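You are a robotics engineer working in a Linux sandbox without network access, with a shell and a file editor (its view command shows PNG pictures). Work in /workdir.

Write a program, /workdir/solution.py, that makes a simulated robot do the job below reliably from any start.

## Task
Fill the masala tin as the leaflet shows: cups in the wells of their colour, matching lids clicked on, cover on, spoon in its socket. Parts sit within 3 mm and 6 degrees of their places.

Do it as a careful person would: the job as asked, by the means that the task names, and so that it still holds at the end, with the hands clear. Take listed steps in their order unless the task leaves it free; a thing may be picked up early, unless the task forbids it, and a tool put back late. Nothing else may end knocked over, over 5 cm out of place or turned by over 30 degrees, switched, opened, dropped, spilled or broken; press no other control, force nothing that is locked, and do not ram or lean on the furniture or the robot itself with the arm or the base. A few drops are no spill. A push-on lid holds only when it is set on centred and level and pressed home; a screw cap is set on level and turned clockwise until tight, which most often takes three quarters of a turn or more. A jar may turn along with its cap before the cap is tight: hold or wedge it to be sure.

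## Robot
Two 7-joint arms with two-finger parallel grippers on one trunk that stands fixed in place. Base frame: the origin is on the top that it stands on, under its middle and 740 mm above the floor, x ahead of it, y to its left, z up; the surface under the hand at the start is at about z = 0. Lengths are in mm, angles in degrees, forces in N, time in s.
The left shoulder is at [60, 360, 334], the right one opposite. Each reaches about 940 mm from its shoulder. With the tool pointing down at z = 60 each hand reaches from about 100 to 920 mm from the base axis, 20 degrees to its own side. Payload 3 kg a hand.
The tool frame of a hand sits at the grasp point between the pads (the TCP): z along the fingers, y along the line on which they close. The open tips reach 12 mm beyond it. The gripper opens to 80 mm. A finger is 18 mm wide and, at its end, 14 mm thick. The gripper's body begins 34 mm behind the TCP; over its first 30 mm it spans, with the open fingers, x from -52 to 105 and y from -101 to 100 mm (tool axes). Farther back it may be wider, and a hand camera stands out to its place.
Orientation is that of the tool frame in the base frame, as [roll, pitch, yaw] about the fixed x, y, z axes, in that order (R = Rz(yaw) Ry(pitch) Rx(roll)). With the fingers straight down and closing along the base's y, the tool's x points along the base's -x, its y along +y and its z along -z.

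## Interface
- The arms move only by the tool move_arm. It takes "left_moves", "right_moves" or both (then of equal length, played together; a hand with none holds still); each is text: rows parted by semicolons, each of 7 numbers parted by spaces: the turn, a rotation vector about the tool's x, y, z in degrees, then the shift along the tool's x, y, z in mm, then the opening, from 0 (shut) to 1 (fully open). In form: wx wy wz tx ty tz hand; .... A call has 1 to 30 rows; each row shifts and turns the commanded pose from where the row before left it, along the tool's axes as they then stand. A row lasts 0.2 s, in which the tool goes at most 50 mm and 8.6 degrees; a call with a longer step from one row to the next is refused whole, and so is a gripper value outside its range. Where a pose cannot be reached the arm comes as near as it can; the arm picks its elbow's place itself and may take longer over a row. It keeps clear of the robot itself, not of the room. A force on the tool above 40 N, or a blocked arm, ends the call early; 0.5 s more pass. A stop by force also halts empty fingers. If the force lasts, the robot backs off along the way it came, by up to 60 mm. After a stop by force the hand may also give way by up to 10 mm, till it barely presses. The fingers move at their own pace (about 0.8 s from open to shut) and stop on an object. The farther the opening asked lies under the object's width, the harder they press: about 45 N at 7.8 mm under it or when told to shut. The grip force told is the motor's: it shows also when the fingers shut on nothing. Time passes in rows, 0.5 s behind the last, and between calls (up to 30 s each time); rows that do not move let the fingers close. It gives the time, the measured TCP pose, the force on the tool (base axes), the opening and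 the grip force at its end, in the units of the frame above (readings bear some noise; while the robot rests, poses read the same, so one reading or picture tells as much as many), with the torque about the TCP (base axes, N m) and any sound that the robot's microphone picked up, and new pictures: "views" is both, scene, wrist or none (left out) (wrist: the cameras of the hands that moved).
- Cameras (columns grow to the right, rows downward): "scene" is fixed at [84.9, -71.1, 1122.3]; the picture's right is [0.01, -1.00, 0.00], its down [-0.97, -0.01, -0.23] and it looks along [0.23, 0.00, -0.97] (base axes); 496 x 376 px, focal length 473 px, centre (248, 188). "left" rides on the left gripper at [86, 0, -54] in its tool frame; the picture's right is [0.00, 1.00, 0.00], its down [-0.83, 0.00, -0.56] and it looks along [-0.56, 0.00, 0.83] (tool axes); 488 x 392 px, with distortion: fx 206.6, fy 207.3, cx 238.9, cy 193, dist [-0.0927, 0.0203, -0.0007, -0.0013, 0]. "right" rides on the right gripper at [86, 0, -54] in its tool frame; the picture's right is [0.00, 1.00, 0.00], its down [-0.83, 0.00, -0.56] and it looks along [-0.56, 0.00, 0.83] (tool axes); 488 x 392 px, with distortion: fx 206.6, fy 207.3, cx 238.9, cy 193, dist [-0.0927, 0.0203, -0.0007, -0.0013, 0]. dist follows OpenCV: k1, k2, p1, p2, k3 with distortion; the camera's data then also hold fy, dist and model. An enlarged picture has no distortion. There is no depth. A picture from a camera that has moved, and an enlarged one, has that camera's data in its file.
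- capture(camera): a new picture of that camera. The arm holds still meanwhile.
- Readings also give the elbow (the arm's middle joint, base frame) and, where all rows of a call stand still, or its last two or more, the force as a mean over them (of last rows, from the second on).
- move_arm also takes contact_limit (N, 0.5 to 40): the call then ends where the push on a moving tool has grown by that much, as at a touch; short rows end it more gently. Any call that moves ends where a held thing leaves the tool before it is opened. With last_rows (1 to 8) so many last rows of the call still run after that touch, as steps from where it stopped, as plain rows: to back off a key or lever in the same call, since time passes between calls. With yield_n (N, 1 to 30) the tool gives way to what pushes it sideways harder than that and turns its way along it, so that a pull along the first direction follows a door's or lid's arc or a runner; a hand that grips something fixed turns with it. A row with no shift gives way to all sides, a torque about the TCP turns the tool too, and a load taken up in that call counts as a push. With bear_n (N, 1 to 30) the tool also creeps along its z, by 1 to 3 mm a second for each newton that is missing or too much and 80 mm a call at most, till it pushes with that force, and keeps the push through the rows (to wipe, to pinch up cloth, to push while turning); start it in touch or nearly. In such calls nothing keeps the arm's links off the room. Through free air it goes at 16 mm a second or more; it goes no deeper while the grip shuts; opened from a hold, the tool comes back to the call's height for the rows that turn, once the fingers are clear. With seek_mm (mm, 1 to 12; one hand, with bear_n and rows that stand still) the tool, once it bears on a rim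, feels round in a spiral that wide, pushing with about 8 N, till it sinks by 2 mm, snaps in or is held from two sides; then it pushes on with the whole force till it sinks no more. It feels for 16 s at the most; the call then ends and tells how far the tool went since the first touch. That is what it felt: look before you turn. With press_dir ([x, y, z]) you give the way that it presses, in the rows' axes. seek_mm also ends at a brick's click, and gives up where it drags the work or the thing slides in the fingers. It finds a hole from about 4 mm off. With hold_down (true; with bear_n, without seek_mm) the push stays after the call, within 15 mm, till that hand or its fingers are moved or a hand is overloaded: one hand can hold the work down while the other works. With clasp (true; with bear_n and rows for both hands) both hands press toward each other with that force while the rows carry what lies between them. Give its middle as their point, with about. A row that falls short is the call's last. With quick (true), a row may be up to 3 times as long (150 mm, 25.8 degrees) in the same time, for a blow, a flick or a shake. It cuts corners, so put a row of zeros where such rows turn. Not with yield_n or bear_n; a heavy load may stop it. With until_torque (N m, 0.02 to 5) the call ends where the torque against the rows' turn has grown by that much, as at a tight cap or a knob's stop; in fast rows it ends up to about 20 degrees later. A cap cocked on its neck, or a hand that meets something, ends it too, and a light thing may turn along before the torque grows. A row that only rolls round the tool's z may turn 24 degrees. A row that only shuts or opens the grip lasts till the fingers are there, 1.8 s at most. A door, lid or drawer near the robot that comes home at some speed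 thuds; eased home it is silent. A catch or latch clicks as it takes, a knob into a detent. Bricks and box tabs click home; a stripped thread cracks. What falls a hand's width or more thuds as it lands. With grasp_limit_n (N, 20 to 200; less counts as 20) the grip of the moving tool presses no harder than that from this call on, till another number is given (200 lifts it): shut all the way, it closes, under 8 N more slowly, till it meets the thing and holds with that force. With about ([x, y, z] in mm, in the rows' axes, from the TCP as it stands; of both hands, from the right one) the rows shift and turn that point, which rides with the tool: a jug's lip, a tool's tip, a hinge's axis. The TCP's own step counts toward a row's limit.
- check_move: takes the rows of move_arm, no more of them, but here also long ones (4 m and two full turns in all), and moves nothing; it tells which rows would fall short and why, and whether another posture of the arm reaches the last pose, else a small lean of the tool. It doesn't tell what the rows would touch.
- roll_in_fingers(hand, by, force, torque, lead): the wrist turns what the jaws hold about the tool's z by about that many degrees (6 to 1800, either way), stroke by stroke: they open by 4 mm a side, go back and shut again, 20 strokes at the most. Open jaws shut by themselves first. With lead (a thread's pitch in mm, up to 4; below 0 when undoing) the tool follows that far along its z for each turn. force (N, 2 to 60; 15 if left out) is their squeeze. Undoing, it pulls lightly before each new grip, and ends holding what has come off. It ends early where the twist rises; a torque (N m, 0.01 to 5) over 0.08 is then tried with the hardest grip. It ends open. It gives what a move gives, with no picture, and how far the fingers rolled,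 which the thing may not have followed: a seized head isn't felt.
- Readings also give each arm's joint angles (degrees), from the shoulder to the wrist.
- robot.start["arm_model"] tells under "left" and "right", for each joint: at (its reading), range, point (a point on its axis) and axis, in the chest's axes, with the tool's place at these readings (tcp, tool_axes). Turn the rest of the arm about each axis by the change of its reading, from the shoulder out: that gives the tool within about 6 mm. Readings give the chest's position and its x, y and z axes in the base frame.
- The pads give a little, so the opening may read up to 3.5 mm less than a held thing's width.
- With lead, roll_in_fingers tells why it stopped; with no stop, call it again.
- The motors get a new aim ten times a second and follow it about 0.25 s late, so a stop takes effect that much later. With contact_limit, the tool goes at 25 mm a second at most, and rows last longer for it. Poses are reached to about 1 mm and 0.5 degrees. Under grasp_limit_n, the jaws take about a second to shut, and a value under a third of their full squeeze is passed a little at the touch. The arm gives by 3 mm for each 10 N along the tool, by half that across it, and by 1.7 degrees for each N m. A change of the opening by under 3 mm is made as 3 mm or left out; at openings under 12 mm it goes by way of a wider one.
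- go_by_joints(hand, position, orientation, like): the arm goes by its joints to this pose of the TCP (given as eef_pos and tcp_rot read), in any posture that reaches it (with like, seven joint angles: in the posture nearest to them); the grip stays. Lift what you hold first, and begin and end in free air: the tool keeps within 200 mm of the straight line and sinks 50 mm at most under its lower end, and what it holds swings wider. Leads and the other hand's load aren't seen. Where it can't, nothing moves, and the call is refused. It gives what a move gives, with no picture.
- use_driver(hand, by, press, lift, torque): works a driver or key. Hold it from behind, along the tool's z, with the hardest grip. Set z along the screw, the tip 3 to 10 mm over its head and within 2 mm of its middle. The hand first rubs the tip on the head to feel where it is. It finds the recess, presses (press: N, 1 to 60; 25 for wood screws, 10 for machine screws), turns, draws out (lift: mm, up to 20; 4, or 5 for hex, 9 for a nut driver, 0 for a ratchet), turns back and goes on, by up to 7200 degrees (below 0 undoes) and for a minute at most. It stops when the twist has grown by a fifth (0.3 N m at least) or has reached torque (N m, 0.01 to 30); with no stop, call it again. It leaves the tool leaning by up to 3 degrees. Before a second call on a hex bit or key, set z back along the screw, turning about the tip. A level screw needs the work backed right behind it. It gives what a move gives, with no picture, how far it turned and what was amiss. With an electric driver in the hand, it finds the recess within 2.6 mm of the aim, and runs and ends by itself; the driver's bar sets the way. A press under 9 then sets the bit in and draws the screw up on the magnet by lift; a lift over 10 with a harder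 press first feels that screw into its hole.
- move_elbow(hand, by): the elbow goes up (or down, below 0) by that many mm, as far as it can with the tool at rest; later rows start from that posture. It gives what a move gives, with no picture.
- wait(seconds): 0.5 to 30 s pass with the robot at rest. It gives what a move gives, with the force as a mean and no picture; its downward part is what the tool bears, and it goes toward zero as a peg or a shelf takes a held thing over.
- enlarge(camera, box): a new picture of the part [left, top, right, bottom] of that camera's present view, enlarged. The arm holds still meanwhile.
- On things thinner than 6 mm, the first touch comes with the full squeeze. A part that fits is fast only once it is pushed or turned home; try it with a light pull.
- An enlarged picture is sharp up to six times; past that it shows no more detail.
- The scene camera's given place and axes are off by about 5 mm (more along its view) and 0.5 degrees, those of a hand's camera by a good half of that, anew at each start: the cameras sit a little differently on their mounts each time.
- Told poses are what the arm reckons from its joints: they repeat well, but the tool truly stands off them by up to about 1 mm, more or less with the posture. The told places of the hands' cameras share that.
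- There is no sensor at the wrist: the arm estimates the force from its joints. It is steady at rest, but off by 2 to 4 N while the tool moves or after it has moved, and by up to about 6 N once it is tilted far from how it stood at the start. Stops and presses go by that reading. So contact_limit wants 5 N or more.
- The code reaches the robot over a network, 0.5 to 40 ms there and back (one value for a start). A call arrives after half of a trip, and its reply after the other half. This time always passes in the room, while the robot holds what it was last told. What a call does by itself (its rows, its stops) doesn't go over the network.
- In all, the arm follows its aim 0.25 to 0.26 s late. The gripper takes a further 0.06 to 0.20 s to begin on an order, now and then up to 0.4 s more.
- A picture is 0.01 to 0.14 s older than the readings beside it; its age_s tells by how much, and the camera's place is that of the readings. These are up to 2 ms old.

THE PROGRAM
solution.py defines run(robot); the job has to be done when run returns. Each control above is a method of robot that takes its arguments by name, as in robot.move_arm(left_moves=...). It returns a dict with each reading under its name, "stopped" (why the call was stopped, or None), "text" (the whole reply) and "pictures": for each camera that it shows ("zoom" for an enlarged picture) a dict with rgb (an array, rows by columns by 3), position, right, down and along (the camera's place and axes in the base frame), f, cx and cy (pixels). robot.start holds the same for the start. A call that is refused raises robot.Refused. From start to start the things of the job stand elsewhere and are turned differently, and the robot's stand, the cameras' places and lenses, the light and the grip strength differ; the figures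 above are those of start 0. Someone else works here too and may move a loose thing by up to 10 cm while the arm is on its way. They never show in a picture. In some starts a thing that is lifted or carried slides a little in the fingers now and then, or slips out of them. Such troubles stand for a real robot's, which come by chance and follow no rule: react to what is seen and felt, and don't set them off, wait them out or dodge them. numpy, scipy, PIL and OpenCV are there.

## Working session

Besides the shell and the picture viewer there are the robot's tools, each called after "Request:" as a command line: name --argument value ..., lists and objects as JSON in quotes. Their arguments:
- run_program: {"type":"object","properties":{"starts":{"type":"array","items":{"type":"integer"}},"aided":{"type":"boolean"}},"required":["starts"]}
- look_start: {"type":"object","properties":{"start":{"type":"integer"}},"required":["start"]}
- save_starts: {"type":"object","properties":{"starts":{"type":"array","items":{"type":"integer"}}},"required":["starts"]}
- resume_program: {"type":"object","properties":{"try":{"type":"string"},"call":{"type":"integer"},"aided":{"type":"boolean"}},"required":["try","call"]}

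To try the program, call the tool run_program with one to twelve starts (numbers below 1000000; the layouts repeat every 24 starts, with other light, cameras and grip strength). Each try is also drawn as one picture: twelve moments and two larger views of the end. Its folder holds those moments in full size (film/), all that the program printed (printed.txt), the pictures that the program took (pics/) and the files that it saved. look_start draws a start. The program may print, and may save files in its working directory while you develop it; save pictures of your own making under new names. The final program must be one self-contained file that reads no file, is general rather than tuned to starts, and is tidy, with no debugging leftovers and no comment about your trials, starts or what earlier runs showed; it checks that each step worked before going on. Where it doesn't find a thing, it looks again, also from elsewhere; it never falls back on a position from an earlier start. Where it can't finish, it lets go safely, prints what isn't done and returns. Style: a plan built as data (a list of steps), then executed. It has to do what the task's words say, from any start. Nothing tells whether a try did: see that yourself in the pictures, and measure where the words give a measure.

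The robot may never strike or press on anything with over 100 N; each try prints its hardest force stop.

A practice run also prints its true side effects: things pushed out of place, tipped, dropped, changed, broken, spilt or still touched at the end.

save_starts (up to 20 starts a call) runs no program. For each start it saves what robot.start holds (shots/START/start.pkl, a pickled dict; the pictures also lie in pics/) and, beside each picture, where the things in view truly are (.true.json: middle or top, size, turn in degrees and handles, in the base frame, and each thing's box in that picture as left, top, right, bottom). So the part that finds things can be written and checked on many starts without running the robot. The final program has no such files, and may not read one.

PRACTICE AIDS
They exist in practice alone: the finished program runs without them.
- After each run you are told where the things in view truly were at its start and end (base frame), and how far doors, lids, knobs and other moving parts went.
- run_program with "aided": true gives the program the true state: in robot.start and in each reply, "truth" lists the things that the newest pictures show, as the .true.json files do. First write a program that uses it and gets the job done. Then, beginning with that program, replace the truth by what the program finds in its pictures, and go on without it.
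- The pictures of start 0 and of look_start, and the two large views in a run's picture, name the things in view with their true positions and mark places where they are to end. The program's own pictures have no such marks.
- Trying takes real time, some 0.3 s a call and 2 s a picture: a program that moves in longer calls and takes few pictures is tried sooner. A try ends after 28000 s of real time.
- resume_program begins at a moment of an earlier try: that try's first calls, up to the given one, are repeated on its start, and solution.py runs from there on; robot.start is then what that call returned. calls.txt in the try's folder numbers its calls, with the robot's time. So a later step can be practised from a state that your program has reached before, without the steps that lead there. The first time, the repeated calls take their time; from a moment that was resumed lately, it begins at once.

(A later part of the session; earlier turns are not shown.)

```bash
cd /workdir; cat src/70_job.py
```

```text
# -------------------------------------------------------------------- the job

# Rounds of places to look at the table from, for the left hand: x, y, z, the headings that will do, pitch.
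SURVEYS = [
    [(410, 130, 340, (0,), 0), (410, 130, 340, (0,), 34), (410, 480, 340, (0,), 34)],
    [(x, y, 260, (180, 135, 225, 90, 270, 0), 0) for x, y in ((250, 100), (250, 600), (480, 350), (480, 0))],
    [(x, y, 200, (270, 90, 315, 45, 180, 0), 15) for x, y in ((200, 50), (350, 300), (450, 560), (200, 620), (450, 100))],
]
TOUCH = 8.0                          # N at which a careful descent ends
ATTEMPTS = 10


def outlooks(point, heading, height):
    """Poses from which a hand's camera looks down at a point from about this side, the best first."""
    return [(*(point[:2] - 20 * unit(heading + turn)), height + rise, heading + turn, 0)
            for rise in (0, 50, 100) for turn in (0, 20, -20)]


class Job:
    """The steps of the plan, and the moves that they are made of."""

    def __init__(self, robot):
        self.arms = [Arm(robot, side) for side in SIDES]
        self.bench = Bench()
        self.planner = Planner(self.arms, self.bench)
        self.eyes = Eyes(self.arms, self.bench)
        self.due = []                # the things whose turn has come, the latest first

    # ---- getting about with an empty hand

    def travel(self, arm, goal):
        """Go to this posture: if need be after rising, and at a pinch leaving it to the robot to keep clear of itself."""
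        for margin, rise in product((BODY_MARGIN, -BODY_MARGIN), (0, 50)):
            if rise and self.planner.is_clear(arm, [raised(arm.pose, rise)], None, arm.opening):
                arm.slide(raised(arm.pose, rise))
            route = self.planner.route(arm, goal, margin)
            if route:
                for posture in route:
                    arm.swing(posture)
                return
        raise Trouble(f"no clear way for the {arm.side} arm")

    def park(self, arm):
        if np.abs(arm.joints - self.planner.parked[arm]).max() > 10:
            self.travel(arm, self.planner.parked[arm])

    def go(self, arm, posture):
        self.park(self.planner.other(arm))
        self.travel(arm, posture)

    def stand_at(self, arm, poses):
        """Go to the best of these poses; tells whether one could be reached."""
        posture = self.planner.outlook(arm, np.array(poses, float))
        if posture is not None:
            self.go(arm, posture)
        return posture is not None

    def survey(self, stations):
        views = []
        for arm in self.arms:
            self.park(self.planner.other(arm))
            arm.fingers(FULL_OPENING)
            views += [self.eyes.look(arm) for x, y, z, headings, pitch in stations
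                      if self.stand_at(arm, [(x, y, z, heading, pitch) * MIRROR[arm.side] for heading in headings])]
        return views

    def look_round(self, arm, point, headings=(0, 90, 180, 270), height=130):
        """Views of a point from these sides."""
        arm.fingers(FULL_OPENING)
        return [self.eyes.look(arm) for heading in headings if self.stand_at(arm, outlooks(point, heading, height))]

    def study_tin(self):
        """Look at the tin from all sides with both cameras; gives those views."""
        views = [view for arm in self.arms for view in self.look_round(arm, self.bench.tin.place)]
        self.eyes.calibrate(views)
        self.eyes.find_socket(views)
        return views

    def look_near(self, thing):
        """Look for a round thing about where it was last known to be, and once more if it shows off to the side."""
        for height in (170, 140):
            spot, views = thing.place, []
            for arm in sorted(self.arms, key=lambda arm: abs(length(spot[:2] - arm.chain.base) - 450)):
                if len(views) < 3:
                    views += self.look_round(arm, spot, height=height)
            thing.lost = len(views) < 2 or not self.eyes.find_fallen(views, thing)
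            if thing.lost or not thing.place[2] or length((thing.place - spot)[:2]) < 30:
                return

    def find_lost(self):
        """Look for what is lost, from more and more places."""
        for thing in self.bench.lost():
            if thing.place is not None and thing.kind in ("cup", "lid", "cover"):
                self.look_near(thing)
        for stations in SURVEYS:
            lost = self.bench.lost()
            if lost:
                self.eyes.find(self.survey(stations))
            if self.bench.tin in lost and not self.bench.tin.lost:
                self.study_tin()
        if self.bench.lost():
            raise Trouble(f"not found: {', '.join(thing.name for thing in self.bench.lost())}")

    # ---- taking and leaving things

    def approach(self, arm, thing, pose):
        if arm.slide(pose, touch=TOUCH) and length((arm.measured - pose)[:3]) > 3:
            thing.lost = True
            raise Trouble(f"the hand met something over the {thing.name}")

    def take(self, thing, transfer):
        """Look at the thing from close by, grip it and lift it; gives the rest of the way."""
        arm, hold, headings = transfer.arm, transfer.hold, [transfer.heading]
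        self.planner.failed.append((arm, hold.on(thing, headings)[0]))
        self.park(self.planner.other(arm))
        arm.fingers(hold.opening)
        self.go(arm, transfer.posture)
        self.eyes.review(self.eyes.look_closely(arm, thing.middle, KINDS[thing.kind].zoom), thing)

        grasp, way = arm.unwound(hold.on(thing, headings)[0]), arm.unwound(transfer.way)
        way[0, [0, 1, 3, 4]] = grasp[[0, 1, 3, 4]]
        descent = [backed(grasp, HOVER), grasp]
        if not self.planner.is_clear(arm, descent, thing, hold.opening) or not arm.in_reach([*descent, *way[:-1]]):
            raise Trouble(f"no room to take the {thing.name} that way")
        arm.slide(descent[0])
        arm.way_out = descent[0]
        self.approach(arm, thing, backed(grasp, LAST_LOOK, 0))
        if not self.eyes.confirm([self.eyes.look(arm)], thing, 5):
            raise Trouble(f"the {thing.name} isn't where it was")
        place = hold.facing(thing, headings)[0]
        self.approach(arm, thing, arm.unwound(hold.hand(place)))
        if thing.kind == "spoon" and abs(wrap(place[3] - thing.place[3])) > 8:      # turn it into line, and let it settle
            arm.fingers(0)
            arm.fingers(hold.width + LOOSE)
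        if not arm.grip(thing, place, hold):
            thing.lost = True
            raise Trouble(f"the {thing.name} wasn't between the fingers")
        self.planner.failed.pop()
        arm.slide(way[0], shift=25)
        return way[1:]

    def let_go(self, arm):
        thing, arm.held = arm.held, None
        thing.place = arm.hold.place(arm.measured)
        arm.way_out = raised(arm.pose, max(30, FREE_HEIGHT - arm.pose[2]))
        arm.fingers(round(arm.width + LOOSE))
        arm.withdraw()

    def hand_over(self, giver):
        """The other hand takes the spoon by its bowl, so that it can hang straight down; gives that arm and its way on."""
        spoon, taker = giver.held, self.planner.other(giver)
        spoon.place = giver.hold.place(giver.measured)
        posture = self.planner.outlook(taker, backed(BY_THE_BOWL.hand(spoon.place), HOVER)[None], parked=False)
        if posture is None:
            raise Trouble("no room to hand the spoon over")
        views = self.eyes.look_closely(giver, spoon.place[:3], 1.5)[1:]
        taker.fingers(BY_THE_BOWL.opening)
        self.travel(taker, posture)
        taker.way_out = taker.pose
        face_down = self.eyes.in_hand(views + self.eyes.look_closely(taker, spoon.middle, 2.5), giver)
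        if taker.slide(taker.unwound(BY_THE_BOWL.hand(spoon.place)), touch=TOUCH) or not taker.grip(spoon, spoon.place, BY_THE_BOWL):
            raise Trouble("the spoon's bowl wasn't between the fingers")
        giver.held = None
        giver.fingers(giver.hold.opening)
        with suppress(Trouble):      # as far as it reaches
            giver.slide(backed(giver.pose, 130), shift=20)
            retreat = giver.unwound(RETREAT * MIRROR[taker.side])
            if self.planner.is_clear(giver, [retreat], None, giver.opening):
                giver.slide(retreat)
        self.park(giver)
        home = self.bench.home(spoon)
        way = self.planner.onward(taker, turned(home, [home[3] + 180 * face_down]))
        if way is None:
            raise Trouble("no way on with the spoon")
        return taker, way

    def set_down(self, arm, way):
        """Bring what the hand holds along the way to its end, and leave it on the table there."""
        thing, goal = arm.held, way[-1]
        arm.slide(*way[:-1])
        if not arm.slide(raised(goal, 12), shift=5, touch=TOUCH):
            arm.slide(raised(goal, -5), shift=3, touch=6)
        self.let_go(arm)
        thing.lost = thing.place[2] > 25 or abs(thing.place[4]) > 40 or arm.hold.anyhow
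        thing.place[[2, 4]] = HANDLE_RADIUS * (thing.kind == "spoon"), 0

    def shift_aside(self, thing):
        """Lay a thing elsewhere, or else one that hems it in."""
        for loose in [thing] + self.planner.in_the_way(thing):
            transfer = self.planner.aside(loose)
            if transfer:
                loose.home = False
                self.set_down(transfer.arm, self.take(loose, transfer))
                self.planner.failed.clear()
                return
        self.planner.failed.clear()
        raise Trouble(f"no way to take the {thing.name}")

    def fetch(self, thing):
        """Take a thing so that it can be brought home; gives the arm and the rest of its way."""
        for _ in range(6):
            self.find_lost()
            transfer = self.planner.homeward(thing)
            if transfer:
                break
            self.shift_aside(thing)
        else:
            raise Trouble(f"no way to bring the {thing.name} home")
        arm, way = transfer.arm, self.take(thing, transfer)
        if thing.kind != "spoon":
            return arm, way
        arm.slide(*way)
        return self.hand_over(arm)

    # ---- seating things

    def aim(self, arm):
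        """With the thing held over its seat, look at both; gives the hand's pose that seats it."""
        thing, tin = arm.held, self.bench.tin
        heading = arm.hold.place(arm.measured)[3]
        seat = raised(self.bench.home(thing), KINDS[thing.kind].entry)
        views = self.eyes.look_closely(arm, (seat[:3] + arm.hold.place(arm.measured)[:3]) / 2, min(2.2, KINDS[thing.kind].zoom))
        self.eyes.in_hand(views, arm)
        if not self.eyes.confirm(views, tin):
            raise Trouble("the tin isn't where it was")
        goal = turned(self.bench.home(thing), [heading])[0]
        if thing.kind == "lid":
            cup = self.bench.things[f"{thing.spice} cup"]
            sight = self.eyes.sight(views, cup).search((3, 3, 0, 0, 0)).refine((2, 2, 1, 0, 0))
            goal[:2] = (goal[:2] + sight.place[:2]) / 2
        elif thing.kind == "spoon":
            goal[:2] += self.eyes.sight(views, tin, shape="socket").refine((2, 2, 0, 0, 0)).place[:2] - tin.place[:2]
        return arm.hold.hand(goal)

    def lower_in(self, arm, goal):
        """Bring a round thing down into its seat, feeling for it if need be; tells whether it went home."""
        entry, lid = KINDS[arm.held.kind].entry, arm.held.kind == "lid"
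        if arm.slide(raised(goal, entry + 4), shift=5, touch=TOUCH) and arm.measured[2] > goal[2] + entry + 6:
            return False
        arm.settle(raised(goal, entry + 4))
        arm.snapped = False
        arm.slide(raised(goal, -3), shift=2.5, touch=TOUCH)
        if arm.measured[2] > goal[2] + 3:
            arm.press(28 if lid else 12, seek=5)
        for force in (28, 34):
            if lid and not arm.snapped and arm.measured[2] < goal[2] + 3:
                arm.press(force)
        return arm.snapped if lid else arm.measured[2] < goal[2] + 3

    def stand_in(self, arm, goal):
        """Try the spoon on its socket, here and round about, so lightly that it won't turn in the fingers."""
        entry = KINDS["spoon"].entry
        for shift in np.vstack([(0, 0, 0), ring(2.2, 0, 6)]):
            over = raised(goal + (*shift, 0, 0), entry + 8)
            if arm.slide(over, shift=5, touch=TOUCH):
                break
            arm.settle(over)
            arm.slide(raised(over, -entry - 11), shift=1.5, touch=6)
            if goal[2] + 6 < arm.measured[2] < goal[2] + entry - 10:
                arm.press(10)
            if arm.measured[2] < goal[2] + 9:
                return True
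            arm.slide(over, shift=10)
        return False

    def is_home(self, views, thing):
        sight = self.eyes.sight(views, thing).search((3, 3, 0, 0, 0)).refine((2, 2, 0, 0, 0))
        return sight.score > DOUBTFUL and length((sight.place - thing.place)[:2]) < 5.5

    def bring_home(self, thing):
        arm, way = self.fetch(thing)
        arm.slide(*way[:-1])
        for _ in range(3):
            goal = self.aim(arm)
            over = np.r_[goal[:2], way[-2, 2], goal[3:]]
            arm.slide(over, shift=20)
            if (self.stand_in if thing.kind == "spoon" else self.lower_in)(arm, goal):
                break
            arm.slide(over, shift=10)
        else:
            raise Trouble(f"the {thing.name} wouldn't go home")
        self.let_go(arm)
        thing.home = True
        self.bench.put(thing, self.bench.home(thing))
        if not self.is_home([self.eyes.look(arm)], thing):
            views = self.look_round(arm, thing.place)
            if not (self.eyes.confirm(views, self.bench.tin, 12) and self.is_home(views, thing)):
                thing.home, thing.lost = False, True
                raise Trouble(f"the {thing.name} doesn't sit right")

    # ---- the steps

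    def draw_back(self):
        for arm in self.arms:
            arm.slide(np.array([min(arm.pose[0], 440), arm.pose[1], 340, 0, 0]))

    def study(self):
        """Find the leaflet and the tin, calibrate both cameras on the tin, then find all the parts."""
        views = self.survey(SURVEYS[0])
        self.eyes.find_leaflet(views)
        self.eyes.find(views, ("cover", "tin"))
        if self.bench.tin.lost:
            raise Trouble("the tin wasn't found")
        close = self.study_tin()
        self.eyes.read_wells(close)
        self.bench.things["cover"].lost = True
        self.eyes.find(views + close[::2])
        self.find_lost()

    def lay_ready(self, name):
        """Lay a thing where it can still be taken when the tin is full."""
        thing = self.bench.things[name]
        self.find_lost()
        transfer = None if self.planner.is_handy(thing) else self.planner.aside(thing)
        if transfer:
            self.set_down(transfer.arm, self.take(thing, transfer))

    def seat(self, name):
        """Bring a thing home, and after it any that had to make room."""
        self.due.insert(0, self.bench.things[name])
        while missing := [thing for thing in self.due if not thing.home]:
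            self.bring_home(missing[0])

    def square_up(self, name):
        """Look at the standing spoon's bowl from two sides, and turn it in its socket till it faces the right way."""
        spoon = self.bench.things[name]
        self.seat(name)
        arm, home = min(self.arms, key=lambda arm: length((arm.measured - spoon.place)[:2])), self.bench.home(spoon)
        bowl = BY_THE_BOWL.hand(home)
        arm.fingers(BY_THE_BOWL.opening)
        for _ in range(3):
            views = [self.eyes.look_closely(arm, bowl[:3], 4)[1] for side in (45, -45)
                     if self.stand_at(arm, outlooks(bowl, bowl[3] + side, 140))]
            if not views:
                return
            sight = max((Sight(views, "bowl", place).search((1.5, 1.5, 1.5, 0, 0)).refine((2, 2, 2, 6, 1))
                         for place in turned(home, home[3] + np.arange(-32, 33, 4))), key=lambda sight: sight.score)
            grasp, turn = BY_THE_BOWL.hand(sight.place) * (1, 1, 1, 1, 0), home[3] - sight.place[3]
            if sight.score < DOUBTFUL or abs(turn) < 4 or not self.stand_at(arm, [raised(grasp, 46)]):
                return
            arm.way_out = arm.pose
            if not arm.slide(arm.unwound(grasp), touch=TOUCH) and arm.grip(spoon, sight.place, BY_THE_BOWL):
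                spoon.home = False
                arm.slide(arm.pose + (0, 0, 0, turn, 0))
                self.let_go(arm)
                spoon.home = True
            arm.withdraw()
            arm.fingers(BY_THE_BOWL.opening)

    def clear_away(self):
        for arm in self.arms:
            self.park(arm)

    # ---- when a step has failed

    def recover(self):
        """Leave both hands empty and in free air."""
        for arm in self.arms:
            if arm.slipped:
                thing, arm.held = arm.held, None
                thing.place, thing.lost = np.r_[arm.measured[:2], 0, 0, 0], True
                arm.way_out = raised(arm.pose, max(10, 150 - arm.pose[2]))
            arm.withdraw()
        for arm in self.arms:
            if arm.held:
                with suppress(Trouble):
                    self.park(self.planner.other(arm))
                self.set_down(arm, self.planner.put_away(arm))


LEAFLET_CUPS = ("masala", "fennel", "chilli", "turmeric", "coriander", "cumin", "mustard")
LEAFLET_LIDS = ("fennel", "chilli", "turmeric", "masala", "coriander", "cumin", "mustard")

PLAN = [
    ("draw the hands back", Job.draw_back),
    ("find the parts", Job.study),
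    ("lay the spoon ready", Job.lay_ready, "spoon"),
    *((f"{spice} cup into its well", Job.seat, f"{spice} cup") for spice in LEAFLET_CUPS),
    *((f"{spice} lid onto its cup", Job.seat, f"{spice} lid") for spice in LEAFLET_LIDS),
    ("cover onto the tin", Job.seat, "cover"),
    ("spoon into its socket", Job.seat, "spoon"),
    ("spoon facing as shown", Job.square_up, "spoon"),
    ("hands clear", Job.clear_away),
]


def attempt(job, title, step, *arguments):
    """Do a step, trying again after trouble; tells whether it got done."""
    for _ in range(ATTEMPTS):
        try:
            job.recover()
            step(job, *arguments)
            return True
        except Trouble as trouble:
            print(f"{title}: {trouble}")
    return False


def run(robot):
    job = Job(robot)
    for done, step in enumerate(PLAN):
        if not attempt(job, *step):
            attempt(job, "hands clear", Job.clear_away)
            print("Not done:", "; ".join(title for title, *_ in PLAN[done:]))
            return
    print("The masala tin is filled and closed.")
```

```bash
cd /workdir; cat src/50_view.py src/55_chart.py
```

```text
# ------------------------------------------------------- pictures and outlines

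CLEAR_EDGE = 0.05                    # a step in tone that stands out of the grain
FLIP = (1, -1, -1)                   # turns a thing's axes upside down


class View:
    """One picture of a hand's camera: where points fall in it, what hides them, and its edges."""

    def __init__(self, picture, arm, spheres):
        self.arm, self.spheres = arm, spheres
        self.size = np.array(picture["rgb"].shape[1::-1])
        self.told = np.array(picture["position"], float)
        self.axes = np.array([picture["right"], picture["down"], picture["along"]], float)
        self.focal = np.array([picture["f"], picture.get("fy", picture["f"])])
        self.centre = np.array([picture["cx"], picture["cy"]]) - 0.5
        self.lens = picture.get("dist", np.zeros(5))
        # Tones are logarithms of the colours, so that an edge is as strong in the shade as in the light.
        self.tone = np.log(cv2.GaussianBlur(picture["rgb"].astype(np.float32), (0, 0), 0.7) + 18)
        self.cast, self.tensors = np.zeros(3), {}

    @property
    def eye(self):
        return self.told + self.arm.mount @ self.axes

    def project(self, points):
        """Pixels of points; those that the lens doesn't take in fall far outside the picture."""
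        local = (points - self.eye) @ self.axes.T
        depth = np.maximum(local[..., 2], 1e-3)
        x, y = local[..., 0] / depth, local[..., 1] / depth
        k1, k2, p1, p2, _ = self.lens
        r2 = x * x + y * y
        gain = 1 + r2 * (k1 + k2 * r2)
        pixels = np.stack([x * gain + 2 * p1 * x * y + p2 * (r2 + 2 * x * x),
                           y * gain + 2 * p2 * x * y + p1 * (r2 + 2 * y * y)], -1) * self.focal + self.centre
        return np.where(r2[..., None] < 3.5, pixels, -1e3)

    def normals(self, points, tangents):
        """Pixels of an outline's points, and the outline's normals there."""
        pixels = self.project(points)
        along = self.project(points + 0.1 * tangents) - pixels
        return pixels, along[..., ::-1] * (1, -1) / (length(along)[..., None] + 1e-9)

    def scale(self, point):
        """Pixels to the mm at this point."""
        return self.focal[0] / length(point - self.eye)

    def sees(self, points, tubes=(), leaflet=None):
        """Which points lie in the picture, hidden neither by the robot nor by tubes (x, y, bore, radius, bottom, top)."""
        pixels, rays = self.project(points), self.eye - points
        clear = np.all((pixels > 2) & (pixels < self.size - 3), -1)
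        towards = self.eye - self.spheres[:, :3]
        share = np.clip(rays @ towards.T / (rays * rays).sum(-1)[..., None], 0, 1)
        missed = (towards * towards).sum(1) - share * (2 * rays @ towards.T - share * (rays * rays).sum(-1)[..., None])
        clear &= np.all(missed > self.spheres[:, 3] ** 2, -1)
        for x, y, bore, radius, bottom, top in tubes:
            low, high = (np.clip((z - points[..., 2]) / rays[..., 2], 0, 1)[..., None] for z in (bottom + 0.5, top - 0.5))
            first, last = (points[..., :2] - (x, y) + share * rays[..., :2] for share in (low, high))
            span = last - first
            nearest = first + span * np.clip(-(first * span).sum(-1) / ((span * span).sum(-1) + 1e-9), 0, 1)[..., None]
            clear &= ((low == high)[..., 0] | (length(nearest) > radius - 0.7)
                      | (np.maximum(length(first), length(last)) < bore + 0.7))
        if leaflet is not None:
            for share in np.linspace(0, 0.7, 15):
                clear &= leaflet.gap(at_height(points + share * rays, 0)) > 8
        return clear

    def edginess(self, pixels, normals, blur):
        """How clearly an edge runs across these normals, from -1 (it runs along them) to 1."""
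        if blur not in self.tensors:
            self.tensors[blur] = edge_field(self.tone, blur)
        field = sample(self.tensors[blur], pixels)
        return field[..., 0] * (normals[..., 0] ** 2 - normals[..., 1] ** 2) + field[..., 1] * 2 * normals.prod(-1)

    def nearest_edges(self, pixels, normals, reach):
        """How many pixels along each normal the likeliest edge lies, and how much to make of it."""
        steps = np.arange(-int(2 * reach) - 2, int(2 * reach) + 3) / 2
        profiles = sample(self.tone, pixels[:, None] + steps[:, None] * normals[:, None])
        slopes, steps = length(profiles[:, 4:] - profiles[:, :-4]), steps[2:-2]
        peaks = np.zeros_like(slopes)
        peaks[:, 1:-1] = slopes[:, 1:-1] * (slopes[:, 1:-1] >= np.maximum(slopes[:, 2:], slopes[:, :-2]))
        peaks = peaks ** 2 / (peaks ** 2 + (3 * CLEAR_EDGE) ** 2) * (1 - (steps / (reach + 0.5)) ** 2) ** 2
        return steps[peaks.argmax(1)], peaks.max(1)

    def tones(self, points, tubes=(), leaflet=None):
        """The tones at those of the points that it sees."""
        points = points[self.sees(points, tubes, leaflet)]
        return sample(self.tone, self.project(points)) if len(points) else np.zeros((0, 3))

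    def balance(self, tubes, leaflet):
        """Take the camera's cast and exposure out of the tones, by what the bare table looks like."""
        table = at_height(np.array(list(product(range(100, 600, 15), range(-600, 600, 15)))), 0)
        tones = self.tones(table[length(table - self.eye) < 2.5 * self.eye[2]], tubes, leaflet)
        self.cast = np.median(tones if len(tones) > 20 else self.tone.reshape(-1, 3), 0)
        self.tone -= self.cast


def sample(image, pixels):
    flat = pixels.reshape(-1, pixels.shape[-2], 2).astype(np.float32)
    return cv2.remap(image, flat, None, cv2.INTER_LINEAR, borderMode=cv2.BORDER_REPLICATE).reshape(*pixels.shape[:-1], -1)


def edge_field(tone, blur):
    """Edges as vectors at twice their normal's angle: near 1 long where they are clear, near 0 in grain."""
    smooth = cv2.GaussianBlur(tone, (0, 0), blur)
    gx, gy = (cv2.Sobel(smooth, -1, *order, scale=blur / 8) for order in ((1, 0), (0, 1)))
    xx, yy, xy = (gx * gx).sum(-1), (gy * gy).sum(-1), (gx * gy).sum(-1)
    return np.dstack([xx - yy, 2 * xy]) / (xx + yy + CLEAR_EDGE ** 2)[..., None]


def circle(radius, z, centre=(0, 0), spacing=3.0):
    """Points (with their tangents beside them) round a level circle."""
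    angles = np.linspace(0, 360, max(12, int(2 * np.pi * radius / spacing)), endpoint=False)
    return np.hstack([at_height(radius * unit(angles) + centre, z), at_height(unit(angles + 90), 0)])


def line(first, last, spacing=3.0):
    first, last = np.array(first, float), np.array(last, float)
    points = np.linspace(first, last, int(length(last - first) / spacing) + 2)
    return np.hstack([points, np.broadcast_to((last - first) / length(last - first), points.shape)])


def flanks(radius, first, last, eye):
    """The two edges of a rod between these points, as seen from the eye."""
    first, last = np.array(first, float), np.array(last, float)
    axis = (last - first) / length(last - first)
    towards = eye - first - (eye - first) @ axis * axis
    if length(towards) < 1.3 * radius:
        return np.zeros((0, 6))
    near, towards = radius / length(towards), towards / length(towards)
    offsets = [radius * (near * towards + side * np.sqrt(1 - near ** 2) * np.cross(axis, towards)) for side in (-1, 1)]
    return np.vstack([line(first + offset, last + offset) for offset in offsets])


def halves(radius, z, eye, centre=(0, 0), spacing=3.0):
    """The part of a level circle that faces the eye, and the part that faces away."""
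    points = circle(radius, z, centre, spacing)
    near = ((eye[:2] - points[:, :2]) * (points[:, :2] - centre)).sum(1) > 0
    return points[near], points[~near]


def bowl_edge(long, wide, spacing):
    """An edge of the rim of the spoon's bowl, but for where the handle joins it."""
    edge = circle(1, 0, spacing=spacing) * (long / 2, wide / 2, 1, long, wide, 1)
    edge[:, 3:] /= length(edge[:, 3:])[:, None]
    return edge[edge[:, 0] > -0.45 * long] + (BOWL_MIDDLE, 0, BOWL_RIM, 0, 0, 0)


def outline_of(kind, eye):
    """The edges of a kind of thing that show from an eye at this point, both in the thing's axes."""
    if kind == "cup":
        parts = [flanks(CUP_RADIUS, (0, 0, 3), (0, 0, CUP_HEIGHT - 3), eye), *halves(CUP_RADIUS - 0.2, 0.3, eye)[:1 + (eye[2] < -10)]]
        parts += ([circle(CUP_LIP, CUP_HEIGHT), circle(CUP_LIP - 1.5, CUP_HEIGHT - 1.3, spacing=5)] if eye[2] > CUP_HEIGHT + 10
                  else [halves(CUP_RADIUS - 0.5, CUP_HEIGHT, eye)[0]])
    elif kind == "lid" and eye[2] < 0:
        parts = [halves(LID_RADIUS, LID_TOP - 0.5, eye)[0], halves(LID_RADIUS, LID_PLUG, eye)[1],
                 circle(PLUG_RADIUS - 1, 0), halves(PLUG_RADIUS - 0.5, LID_PLUG, eye)[0]]
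    elif kind == "lid":
        top = circle(LID_RADIUS, LID_TOP)
        parts = [top[top[:, :2] @ unit(bearing(eye)) > -0.88 * LID_RADIUS], halves(LID_RADIUS - 0.2, LID_PLUG, eye, spacing=2)[0],
                 halves(LID_KNOB, LID_HEIGHT - 0.2, eye, spacing=2)[1], halves(LID_KNOB, LID_HEIGHT - 1.5, eye, spacing=2)[0]]
    elif kind == "cover":
        parts = [circle(COVER_WINDOW, COVER_TOP + 0.2, spacing=6), circle(COVER_RADIUS - 1.2, COVER_TOP - 0.3, spacing=6),
                 halves(COVER_KNOB - 0.5, COVER_HEIGHT - 0.5, eye)[1]]
    elif kind == "spoon":
        parts = [flanks(np.interp(along + 5, *TAPER), (along, 0, 0), (along + 9, 0, 0), eye) for along in range(-38, 23, 12)]
        end = circle(HANDLE_RADIUS - 0.3, HANDLE_END + 0.3, spacing=2)[:, [2, 0, 1, 5, 3, 4]]
        parts += [end[end[:, 1:3] @ unit(bearing(eye[1:])) * np.sign(eye[0] - HANDLE_END) > 1.5],
                  bowl_edge(BOWL_LENGTH, BOWL_WIDTH, 0.25)]
    elif kind == "bowl":
        parts = [bowl_edge(BOWL_LENGTH, BOWL_WIDTH, 0.12), bowl_edge(*BOWL_HOLLOW, 0.12)]
    elif kind == "socket":
        parts = [circle(radius, SOCKET_TOP, (SOCKET_ARM, 0), 2) for radius in (SOCKET_RADIUS, SOCKET_BORE)]
    elif kind == "closed tin":
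        parts = [outline_of("tin", eye), outline_of("cover", eye - (0, 0, TIN_LEDGE)) + (0, 0, TIN_LEDGE, 0, 0, 0)]
    else:
        parts = [outline_of("socket", eye)] + [circle(radius, RIM_TOP, spacing=6) for radius in (RIM_RADIUS, RIM_BORE)]
        parts += [circle(WELL_RADIUS, WELL_TOP, centre, 4) for centre in WELLS]
        parts += [halves(LABEL_RADIUS, WELL_FLOOR + 0.5, eye, centre, 4)[1] for centre in WELLS]
    return np.vstack(parts)


def patches_of(thing, eye):
    """Patches (points in the thing's axes) whose colour tells the thing, each with the tone that it should have."""
    if thing.kind == "lid":
        return [(np.vstack([ring(radius, LID_TOP * (eye[2] > 0), 16) for radius in (15, 20)]), PAINTS[thing.spice][0])]
    if thing.kind == "cup":
        wall = np.vstack([ring(CUP_RADIUS, z, 24) for z in (14, 22, 30, 36)])
        facing = (wall[:, :2] * (eye - wall)[:, :2]).sum(1) > 0.2 * CUP_RADIUS * length(eye - wall)
        bottom = np.vstack([ring(radius, 0, 10) for radius in (5, 11)])
        mouth = bottom + (0, 0, CUP_HEIGHT)
        return list(zip((bottom[bottom[:, 2] - 0.8 * length(eye[:2]) > eye[2]], wall[facing], mouth[mouth[:, 2] + 30 < eye[2]]), PAINTS[thing.spice]))
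    if thing.kind == "spoon":
        return [(line((-35, y, z), (25, y, z))[:, :3], tone) for y, z, tone in ((0, 4, WOOD), (-20, -6, 0), (20, -6, 0))]
    return []


def tone_gap(seen, expected):
    """How unlike two tones are; light and shade count for little."""
    gap = np.asarray(seen) - expected
    return length(gap - 0.7 * gap.mean(-1, keepdims=True))


def placed(outline, axes, origin):
    """An outline's points and tangents in the base frame, for one frame of a thing or a batch of them."""
    axes = np.swapaxes(axes, -1, -2)
    return outline[:, :3] @ axes + origin[..., None, :], outline[:, 3:] @ axes


class Sight:
    """The edges of a thing at about this place that some views should show, and their fit to the pictures."""

    def __init__(self, views, kind, place, tubes=(), leaflet=None, flipped=False):
        self.kind, self.place, self.parts, self.share = kind, np.array(place, float), [], 0.0
        self.hiding, self.flipped = (tubes, leaflet), flipped
        axes, origin = self.frame(self.place)
        for view in views:
            outline = outline_of(kind, (view.eye - origin) @ axes)
            points = placed(outline, axes, origin)[0]
            shown = view.sees(points, tubes, leaflet)
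            self.share = max(self.share, shown.mean())
            if shown.sum() > 8:
                self.parts.append((view, outline[shown], view.scale(points[shown].mean(0))))
        self.lever = np.r_[1, 1, 1, 2 * [np.radians(np.sqrt(outline[:, :3].var(0).sum()))]]

    def frame(self, places):
        """The thing's axes and origin at these places."""
        return thing_axes(places) * (FLIP if self.flipped else 1), places[..., :3]

    def match(self, places, step=0.0):
        """How well the edges lie on the pictures' at these places (which are step mm apart), up to 1."""
        total, count = np.zeros(places.shape[:-1]), 0
        for view, outline, scale in self.parts:
            blur = 2 ** (np.round(2 * np.log2(max(1, 0.6 * step * scale))) / 2)
            outline = outline[::1 + len(outline) // 90] if step else outline
            total += view.edginess(*view.normals(*placed(outline, *self.frame(places))), blur).sum(-1)
            count += len(outline)
        return total / max(count, 1)

    @property
    def score(self):
        return float(self.match(self.place))

    def misfit(self, thing):
        """How far the colours here are from the thing's."""
        (axes, origin), gaps = self.frame(self.place), []
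        for patch in zip(*[patches_of(thing, (view.eye - origin) @ axes) for view, _, _ in self.parts]):
            tones = np.vstack([view.tones(origin + points @ axes.T, *self.hiding)
                               for (view, _, _), (points, _) in zip(self.parts, patch)])
            if len(tones) > 4:
                gaps.append(tone_gap(np.median(tones, 0), patch[0][1]))
        return max(gaps, default=1.0 if thing.spice else 0.0)

    def search(self, span):
        """Go to the best place within this span of each of its five numbers, from coarse to fine."""
        span = np.array(span, float)
        extents = (2 * span * self.lever)[span > 0]
        step = max(1.5, (extents.prod() / 2500) ** (1 / len(extents)))
        counts = 2 * np.ceil(span * self.lever / step).astype(int) + 1
        places = self.place + np.array(list(product(*map(np.linspace, -span, span, counts))))
        around = np.array(list(product(*[(-1, 0, 1) if free else (0,) for free in span]))) / self.lever
        while True:
            places = places[np.argsort(-self.match(places, step))[:600 // len(around) // 4 + 4]]
            if step <= 1.5:
                self.place = places[0]
                return self
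            step /= 2
            places = (places[:, None] + step * around).reshape(-1, 5)

    def refine(self, spread):
        """Pull the edges onto those near them; spread tells how far each number of the place may be off."""
        guess, spread = self.place, np.array(spread, float)
        for reach in (2.2, 1.6, 1.2, 0.9, 0.7, 0.6):
            stiffness, pull = np.eye(5), (guess - self.place) / (spread + 1e-9)
            for view, outline, scale in self.parts:
                pixels, normals = view.normals(*placed(outline, *self.frame(self.place)))
                offsets, weights = view.nearest_edges(pixels, normals, max(reach * scale, 1.5))
                nudged = view.project(placed(outline, *self.frame(self.place + 0.05 * np.eye(5)))[0])
                rates = ((nudged - pixels) * normals).sum(-1).T / (0.05 * scale) * spread
                weighted = rates.T * weights * min(scale, 2.5) ** 2 / 2
                stiffness, pull = stiffness + weighted @ rates, pull + weighted @ offsets / scale
            self.place = self.place + np.linalg.solve(stiffness, pull) * spread
        return self


class Slant(Sight):
    """A Sight of a round thing that may lean any way: its numbers are the middle of its top and two angles of lean."""

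    def frame(self, places):
        leans = at_height(places[..., 3:], 0)
        axes = Rotation.from_rotvec(leans.reshape(-1, 3), degrees=True).as_matrix().reshape(*leans.shape, 3)
        axes = axes * (FLIP if self.flipped else 1)
        return axes, places[..., :3] - KINDS[self.kind].top * axes[..., 2]

    def settled(self, views, span, spread):
        """The best fit within this span, with the edges that show from there."""
        return Slant(views, self.kind, copy(self).search(span).place, *self.hiding, self.flipped).refine(spread)

    def reversed(self, views):
        """The best fit of the same shape with its ends swapped."""
        (axes, origin), kind = self.frame(self.place), KINDS[self.kind]
        top = origin + (2 * kind.waist - kind.top) * axes[:, 2]
        guess = Slant(views, self.kind, np.r_[top, self.place[3:]], *self.hiding, flipped=True)
        return guess.settled(views, (5, 5, 5, 6, 6), (4, 4, 4, 10, 10))

    @property
    def resting(self):
        """The thing's place in the usual terms."""
        axes, origin = self.frame(self.place)
        slant = np.degrees(np.arccos(axes[2, 2]))
        return np.r_[origin, bearing(axes[:2, 2]), slant] if slant else np.r_[origin[:2], origin[2] * (origin[2] > 3), 0, 0]


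# ------------------------------------------------------ the table from above

CELL = 2.0
CHART = np.stack(np.meshgrid(np.arange(-60, 740, CELL), np.arange(-700, 700, CELL), indexing="ij"), -1)
STEEPEST = 1.9                       # how far out a camera is heeded, for each mm of its height


def stamp(points, values):
    """A kernel with these values at these points (mm from its middle)."""
    reach = int(np.abs(points).max() / CELL) + 3
    kernel = np.zeros((2 * reach + 1, 2 * reach + 1), np.float32)
    np.add.at(kernel, tuple(np.rint(points / CELL).astype(int).T + reach), values)
    return cv2.GaussianBlur(kernel, (0, 0), 0.5)


def correlate(image, points, values):
    return cv2.filter2D(image, -1, stamp(points, values), borderType=cv2.BORDER_CONSTANT)


def likeness(image, points, values):
    """How closely the image follows these values at these points from each cell, up to 1."""
    values = (values - values.mean()) / values.std()
    mean, square, common = (correlate(*pair) / len(points) for pair in (
        (image, points, 1), (image ** 2, points, 1), (image, points, values)))
    return common / np.sqrt(np.maximum(square - mean ** 2, 0) + 0.015 ** 2)


class Chart:
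    """What some views show together on level planes; an edge that lies in a plane falls on the same cells in all."""

    def __init__(self, views, tubes=(), leaflet=None):
        self.views, self.tubes, self.leaflet = views, tubes, leaflet
        self.levels = {}

    def layers(self, z):
        """For each view, its tones on this plane and where it sees the plane."""
        coarse = at_height(CHART[2::5, 2::5], z)
        for view in self.views:
            seen = length(coarse[..., :2] - view.eye[:2]) < STEEPEST * (view.eye[2] - z)
            seen[seen] = view.sees(coarse[seen], self.tubes, self.leaflet)
            seen = cv2.resize(seen.astype(np.float32), None, fx=5, fy=5) > 0.7
            pixels = np.zeros(CHART.shape, np.float32)
            near = maximum_filter(seen, 9)
            pixels[near] = view.project(at_height(CHART[near], z))
            yield sample(view.tone, pixels), seen

    def level(self, z):
        """The views' mean edge field on this plane, and where any of them sees it."""
        if z not in self.levels:
            total, count = np.zeros(CHART.shape, np.float32), np.zeros(CHART.shape[:2], np.float32)
            for tones, seen in self.layers(z):
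                total += edge_field(tones, 1.0) * seen[..., None]
                count += seen
            self.levels[z] = total / np.maximum(count, 1)[..., None], np.minimum(count, 1)
        return self.levels[z]

    def bareness(self):
        """1 where some view shows the bare table's colour, -1 where none does, 0 where none looks."""
        bare = np.full(CHART.shape[:2], -1, np.float32)
        for tones, seen in self.layers(0):
            tinge = length(tones - tones.mean(-1, keepdims=True))
            bare = np.where(seen, np.maximum(bare, np.exp(-(tinge / 0.15) ** 2)), bare)
        return np.where(bare < 0, 0, 2 * bare - 1).astype(np.float32)

    def warmth(self, z):
        """How much redder and less blue each cell is than those round it; wood stands out of the table by that."""
        total, count = np.zeros((2, *CHART.shape[:2]), np.float32)
        for tones, seen in self.layers(z):
            warmth, seen = tones[..., 0] - tones[..., 2], seen.astype(np.float32)
            round_it = cv2.blur(warmth * seen, (41, 41)) / (cv2.blur(seen, (41, 41)) + 1e-6)
            total += np.clip(warmth - round_it, -0.2, 0.2) * seen
            count += seen
        return total / np.maximum(count, 1)

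    def tint(self, z, tone):
        """How nearly the cells round each have this tone in all the views, up to 1."""
        total, count = np.zeros((2, *CHART.shape[:2]), np.float32)
        for tones, seen in self.layers(z):
            total += np.exp(-(tone_gap(tones, tone) / 0.35) ** 2) * seen
            count += seen
        return cv2.GaussianBlur(total / np.maximum(count, 2), (0, 0), 12 / CELL)

    def scores(self, edges, heading):
        """How well level edges match when they are laid at each cell."""
        points, tangents = placed(edges, thing_axes(np.array([0, 0, 0, heading, 0.0])), np.zeros(3))
        total = seen = 0
        for z in np.unique(edges[:, 2]):
            field, shown = self.level(z)
            at = points[edges[:, 2] == z, :2]
            angles = 2 * (bearing(tangents[edges[:, 2] == z]) + 90)
            total += correlate(field[..., 1], at, unit(angles)[:, 1]) - correlate(field[..., 0], at, unit(angles)[:, 0])
            seen += correlate(shown, at, 1)
        return total / np.maximum(seen, 0.7 * len(edges))


def peaks(scores, headings, least, most):
    """The places at which scores(heading) is highest, the best first."""
    best, facing = np.zeros((2, *CHART.shape[:2]))
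    for heading in headings:
        score = scores(heading)
        facing[score > best] = heading
        best = np.maximum(best, score)
    cells = map(tuple, np.argwhere((best == maximum_filter(best, 13)) & (best > least)))
    return [np.r_[CHART[cell], 0, facing[cell], 0] for cell in sorted(cells, key=lambda cell: -best[cell])[:most]]
```

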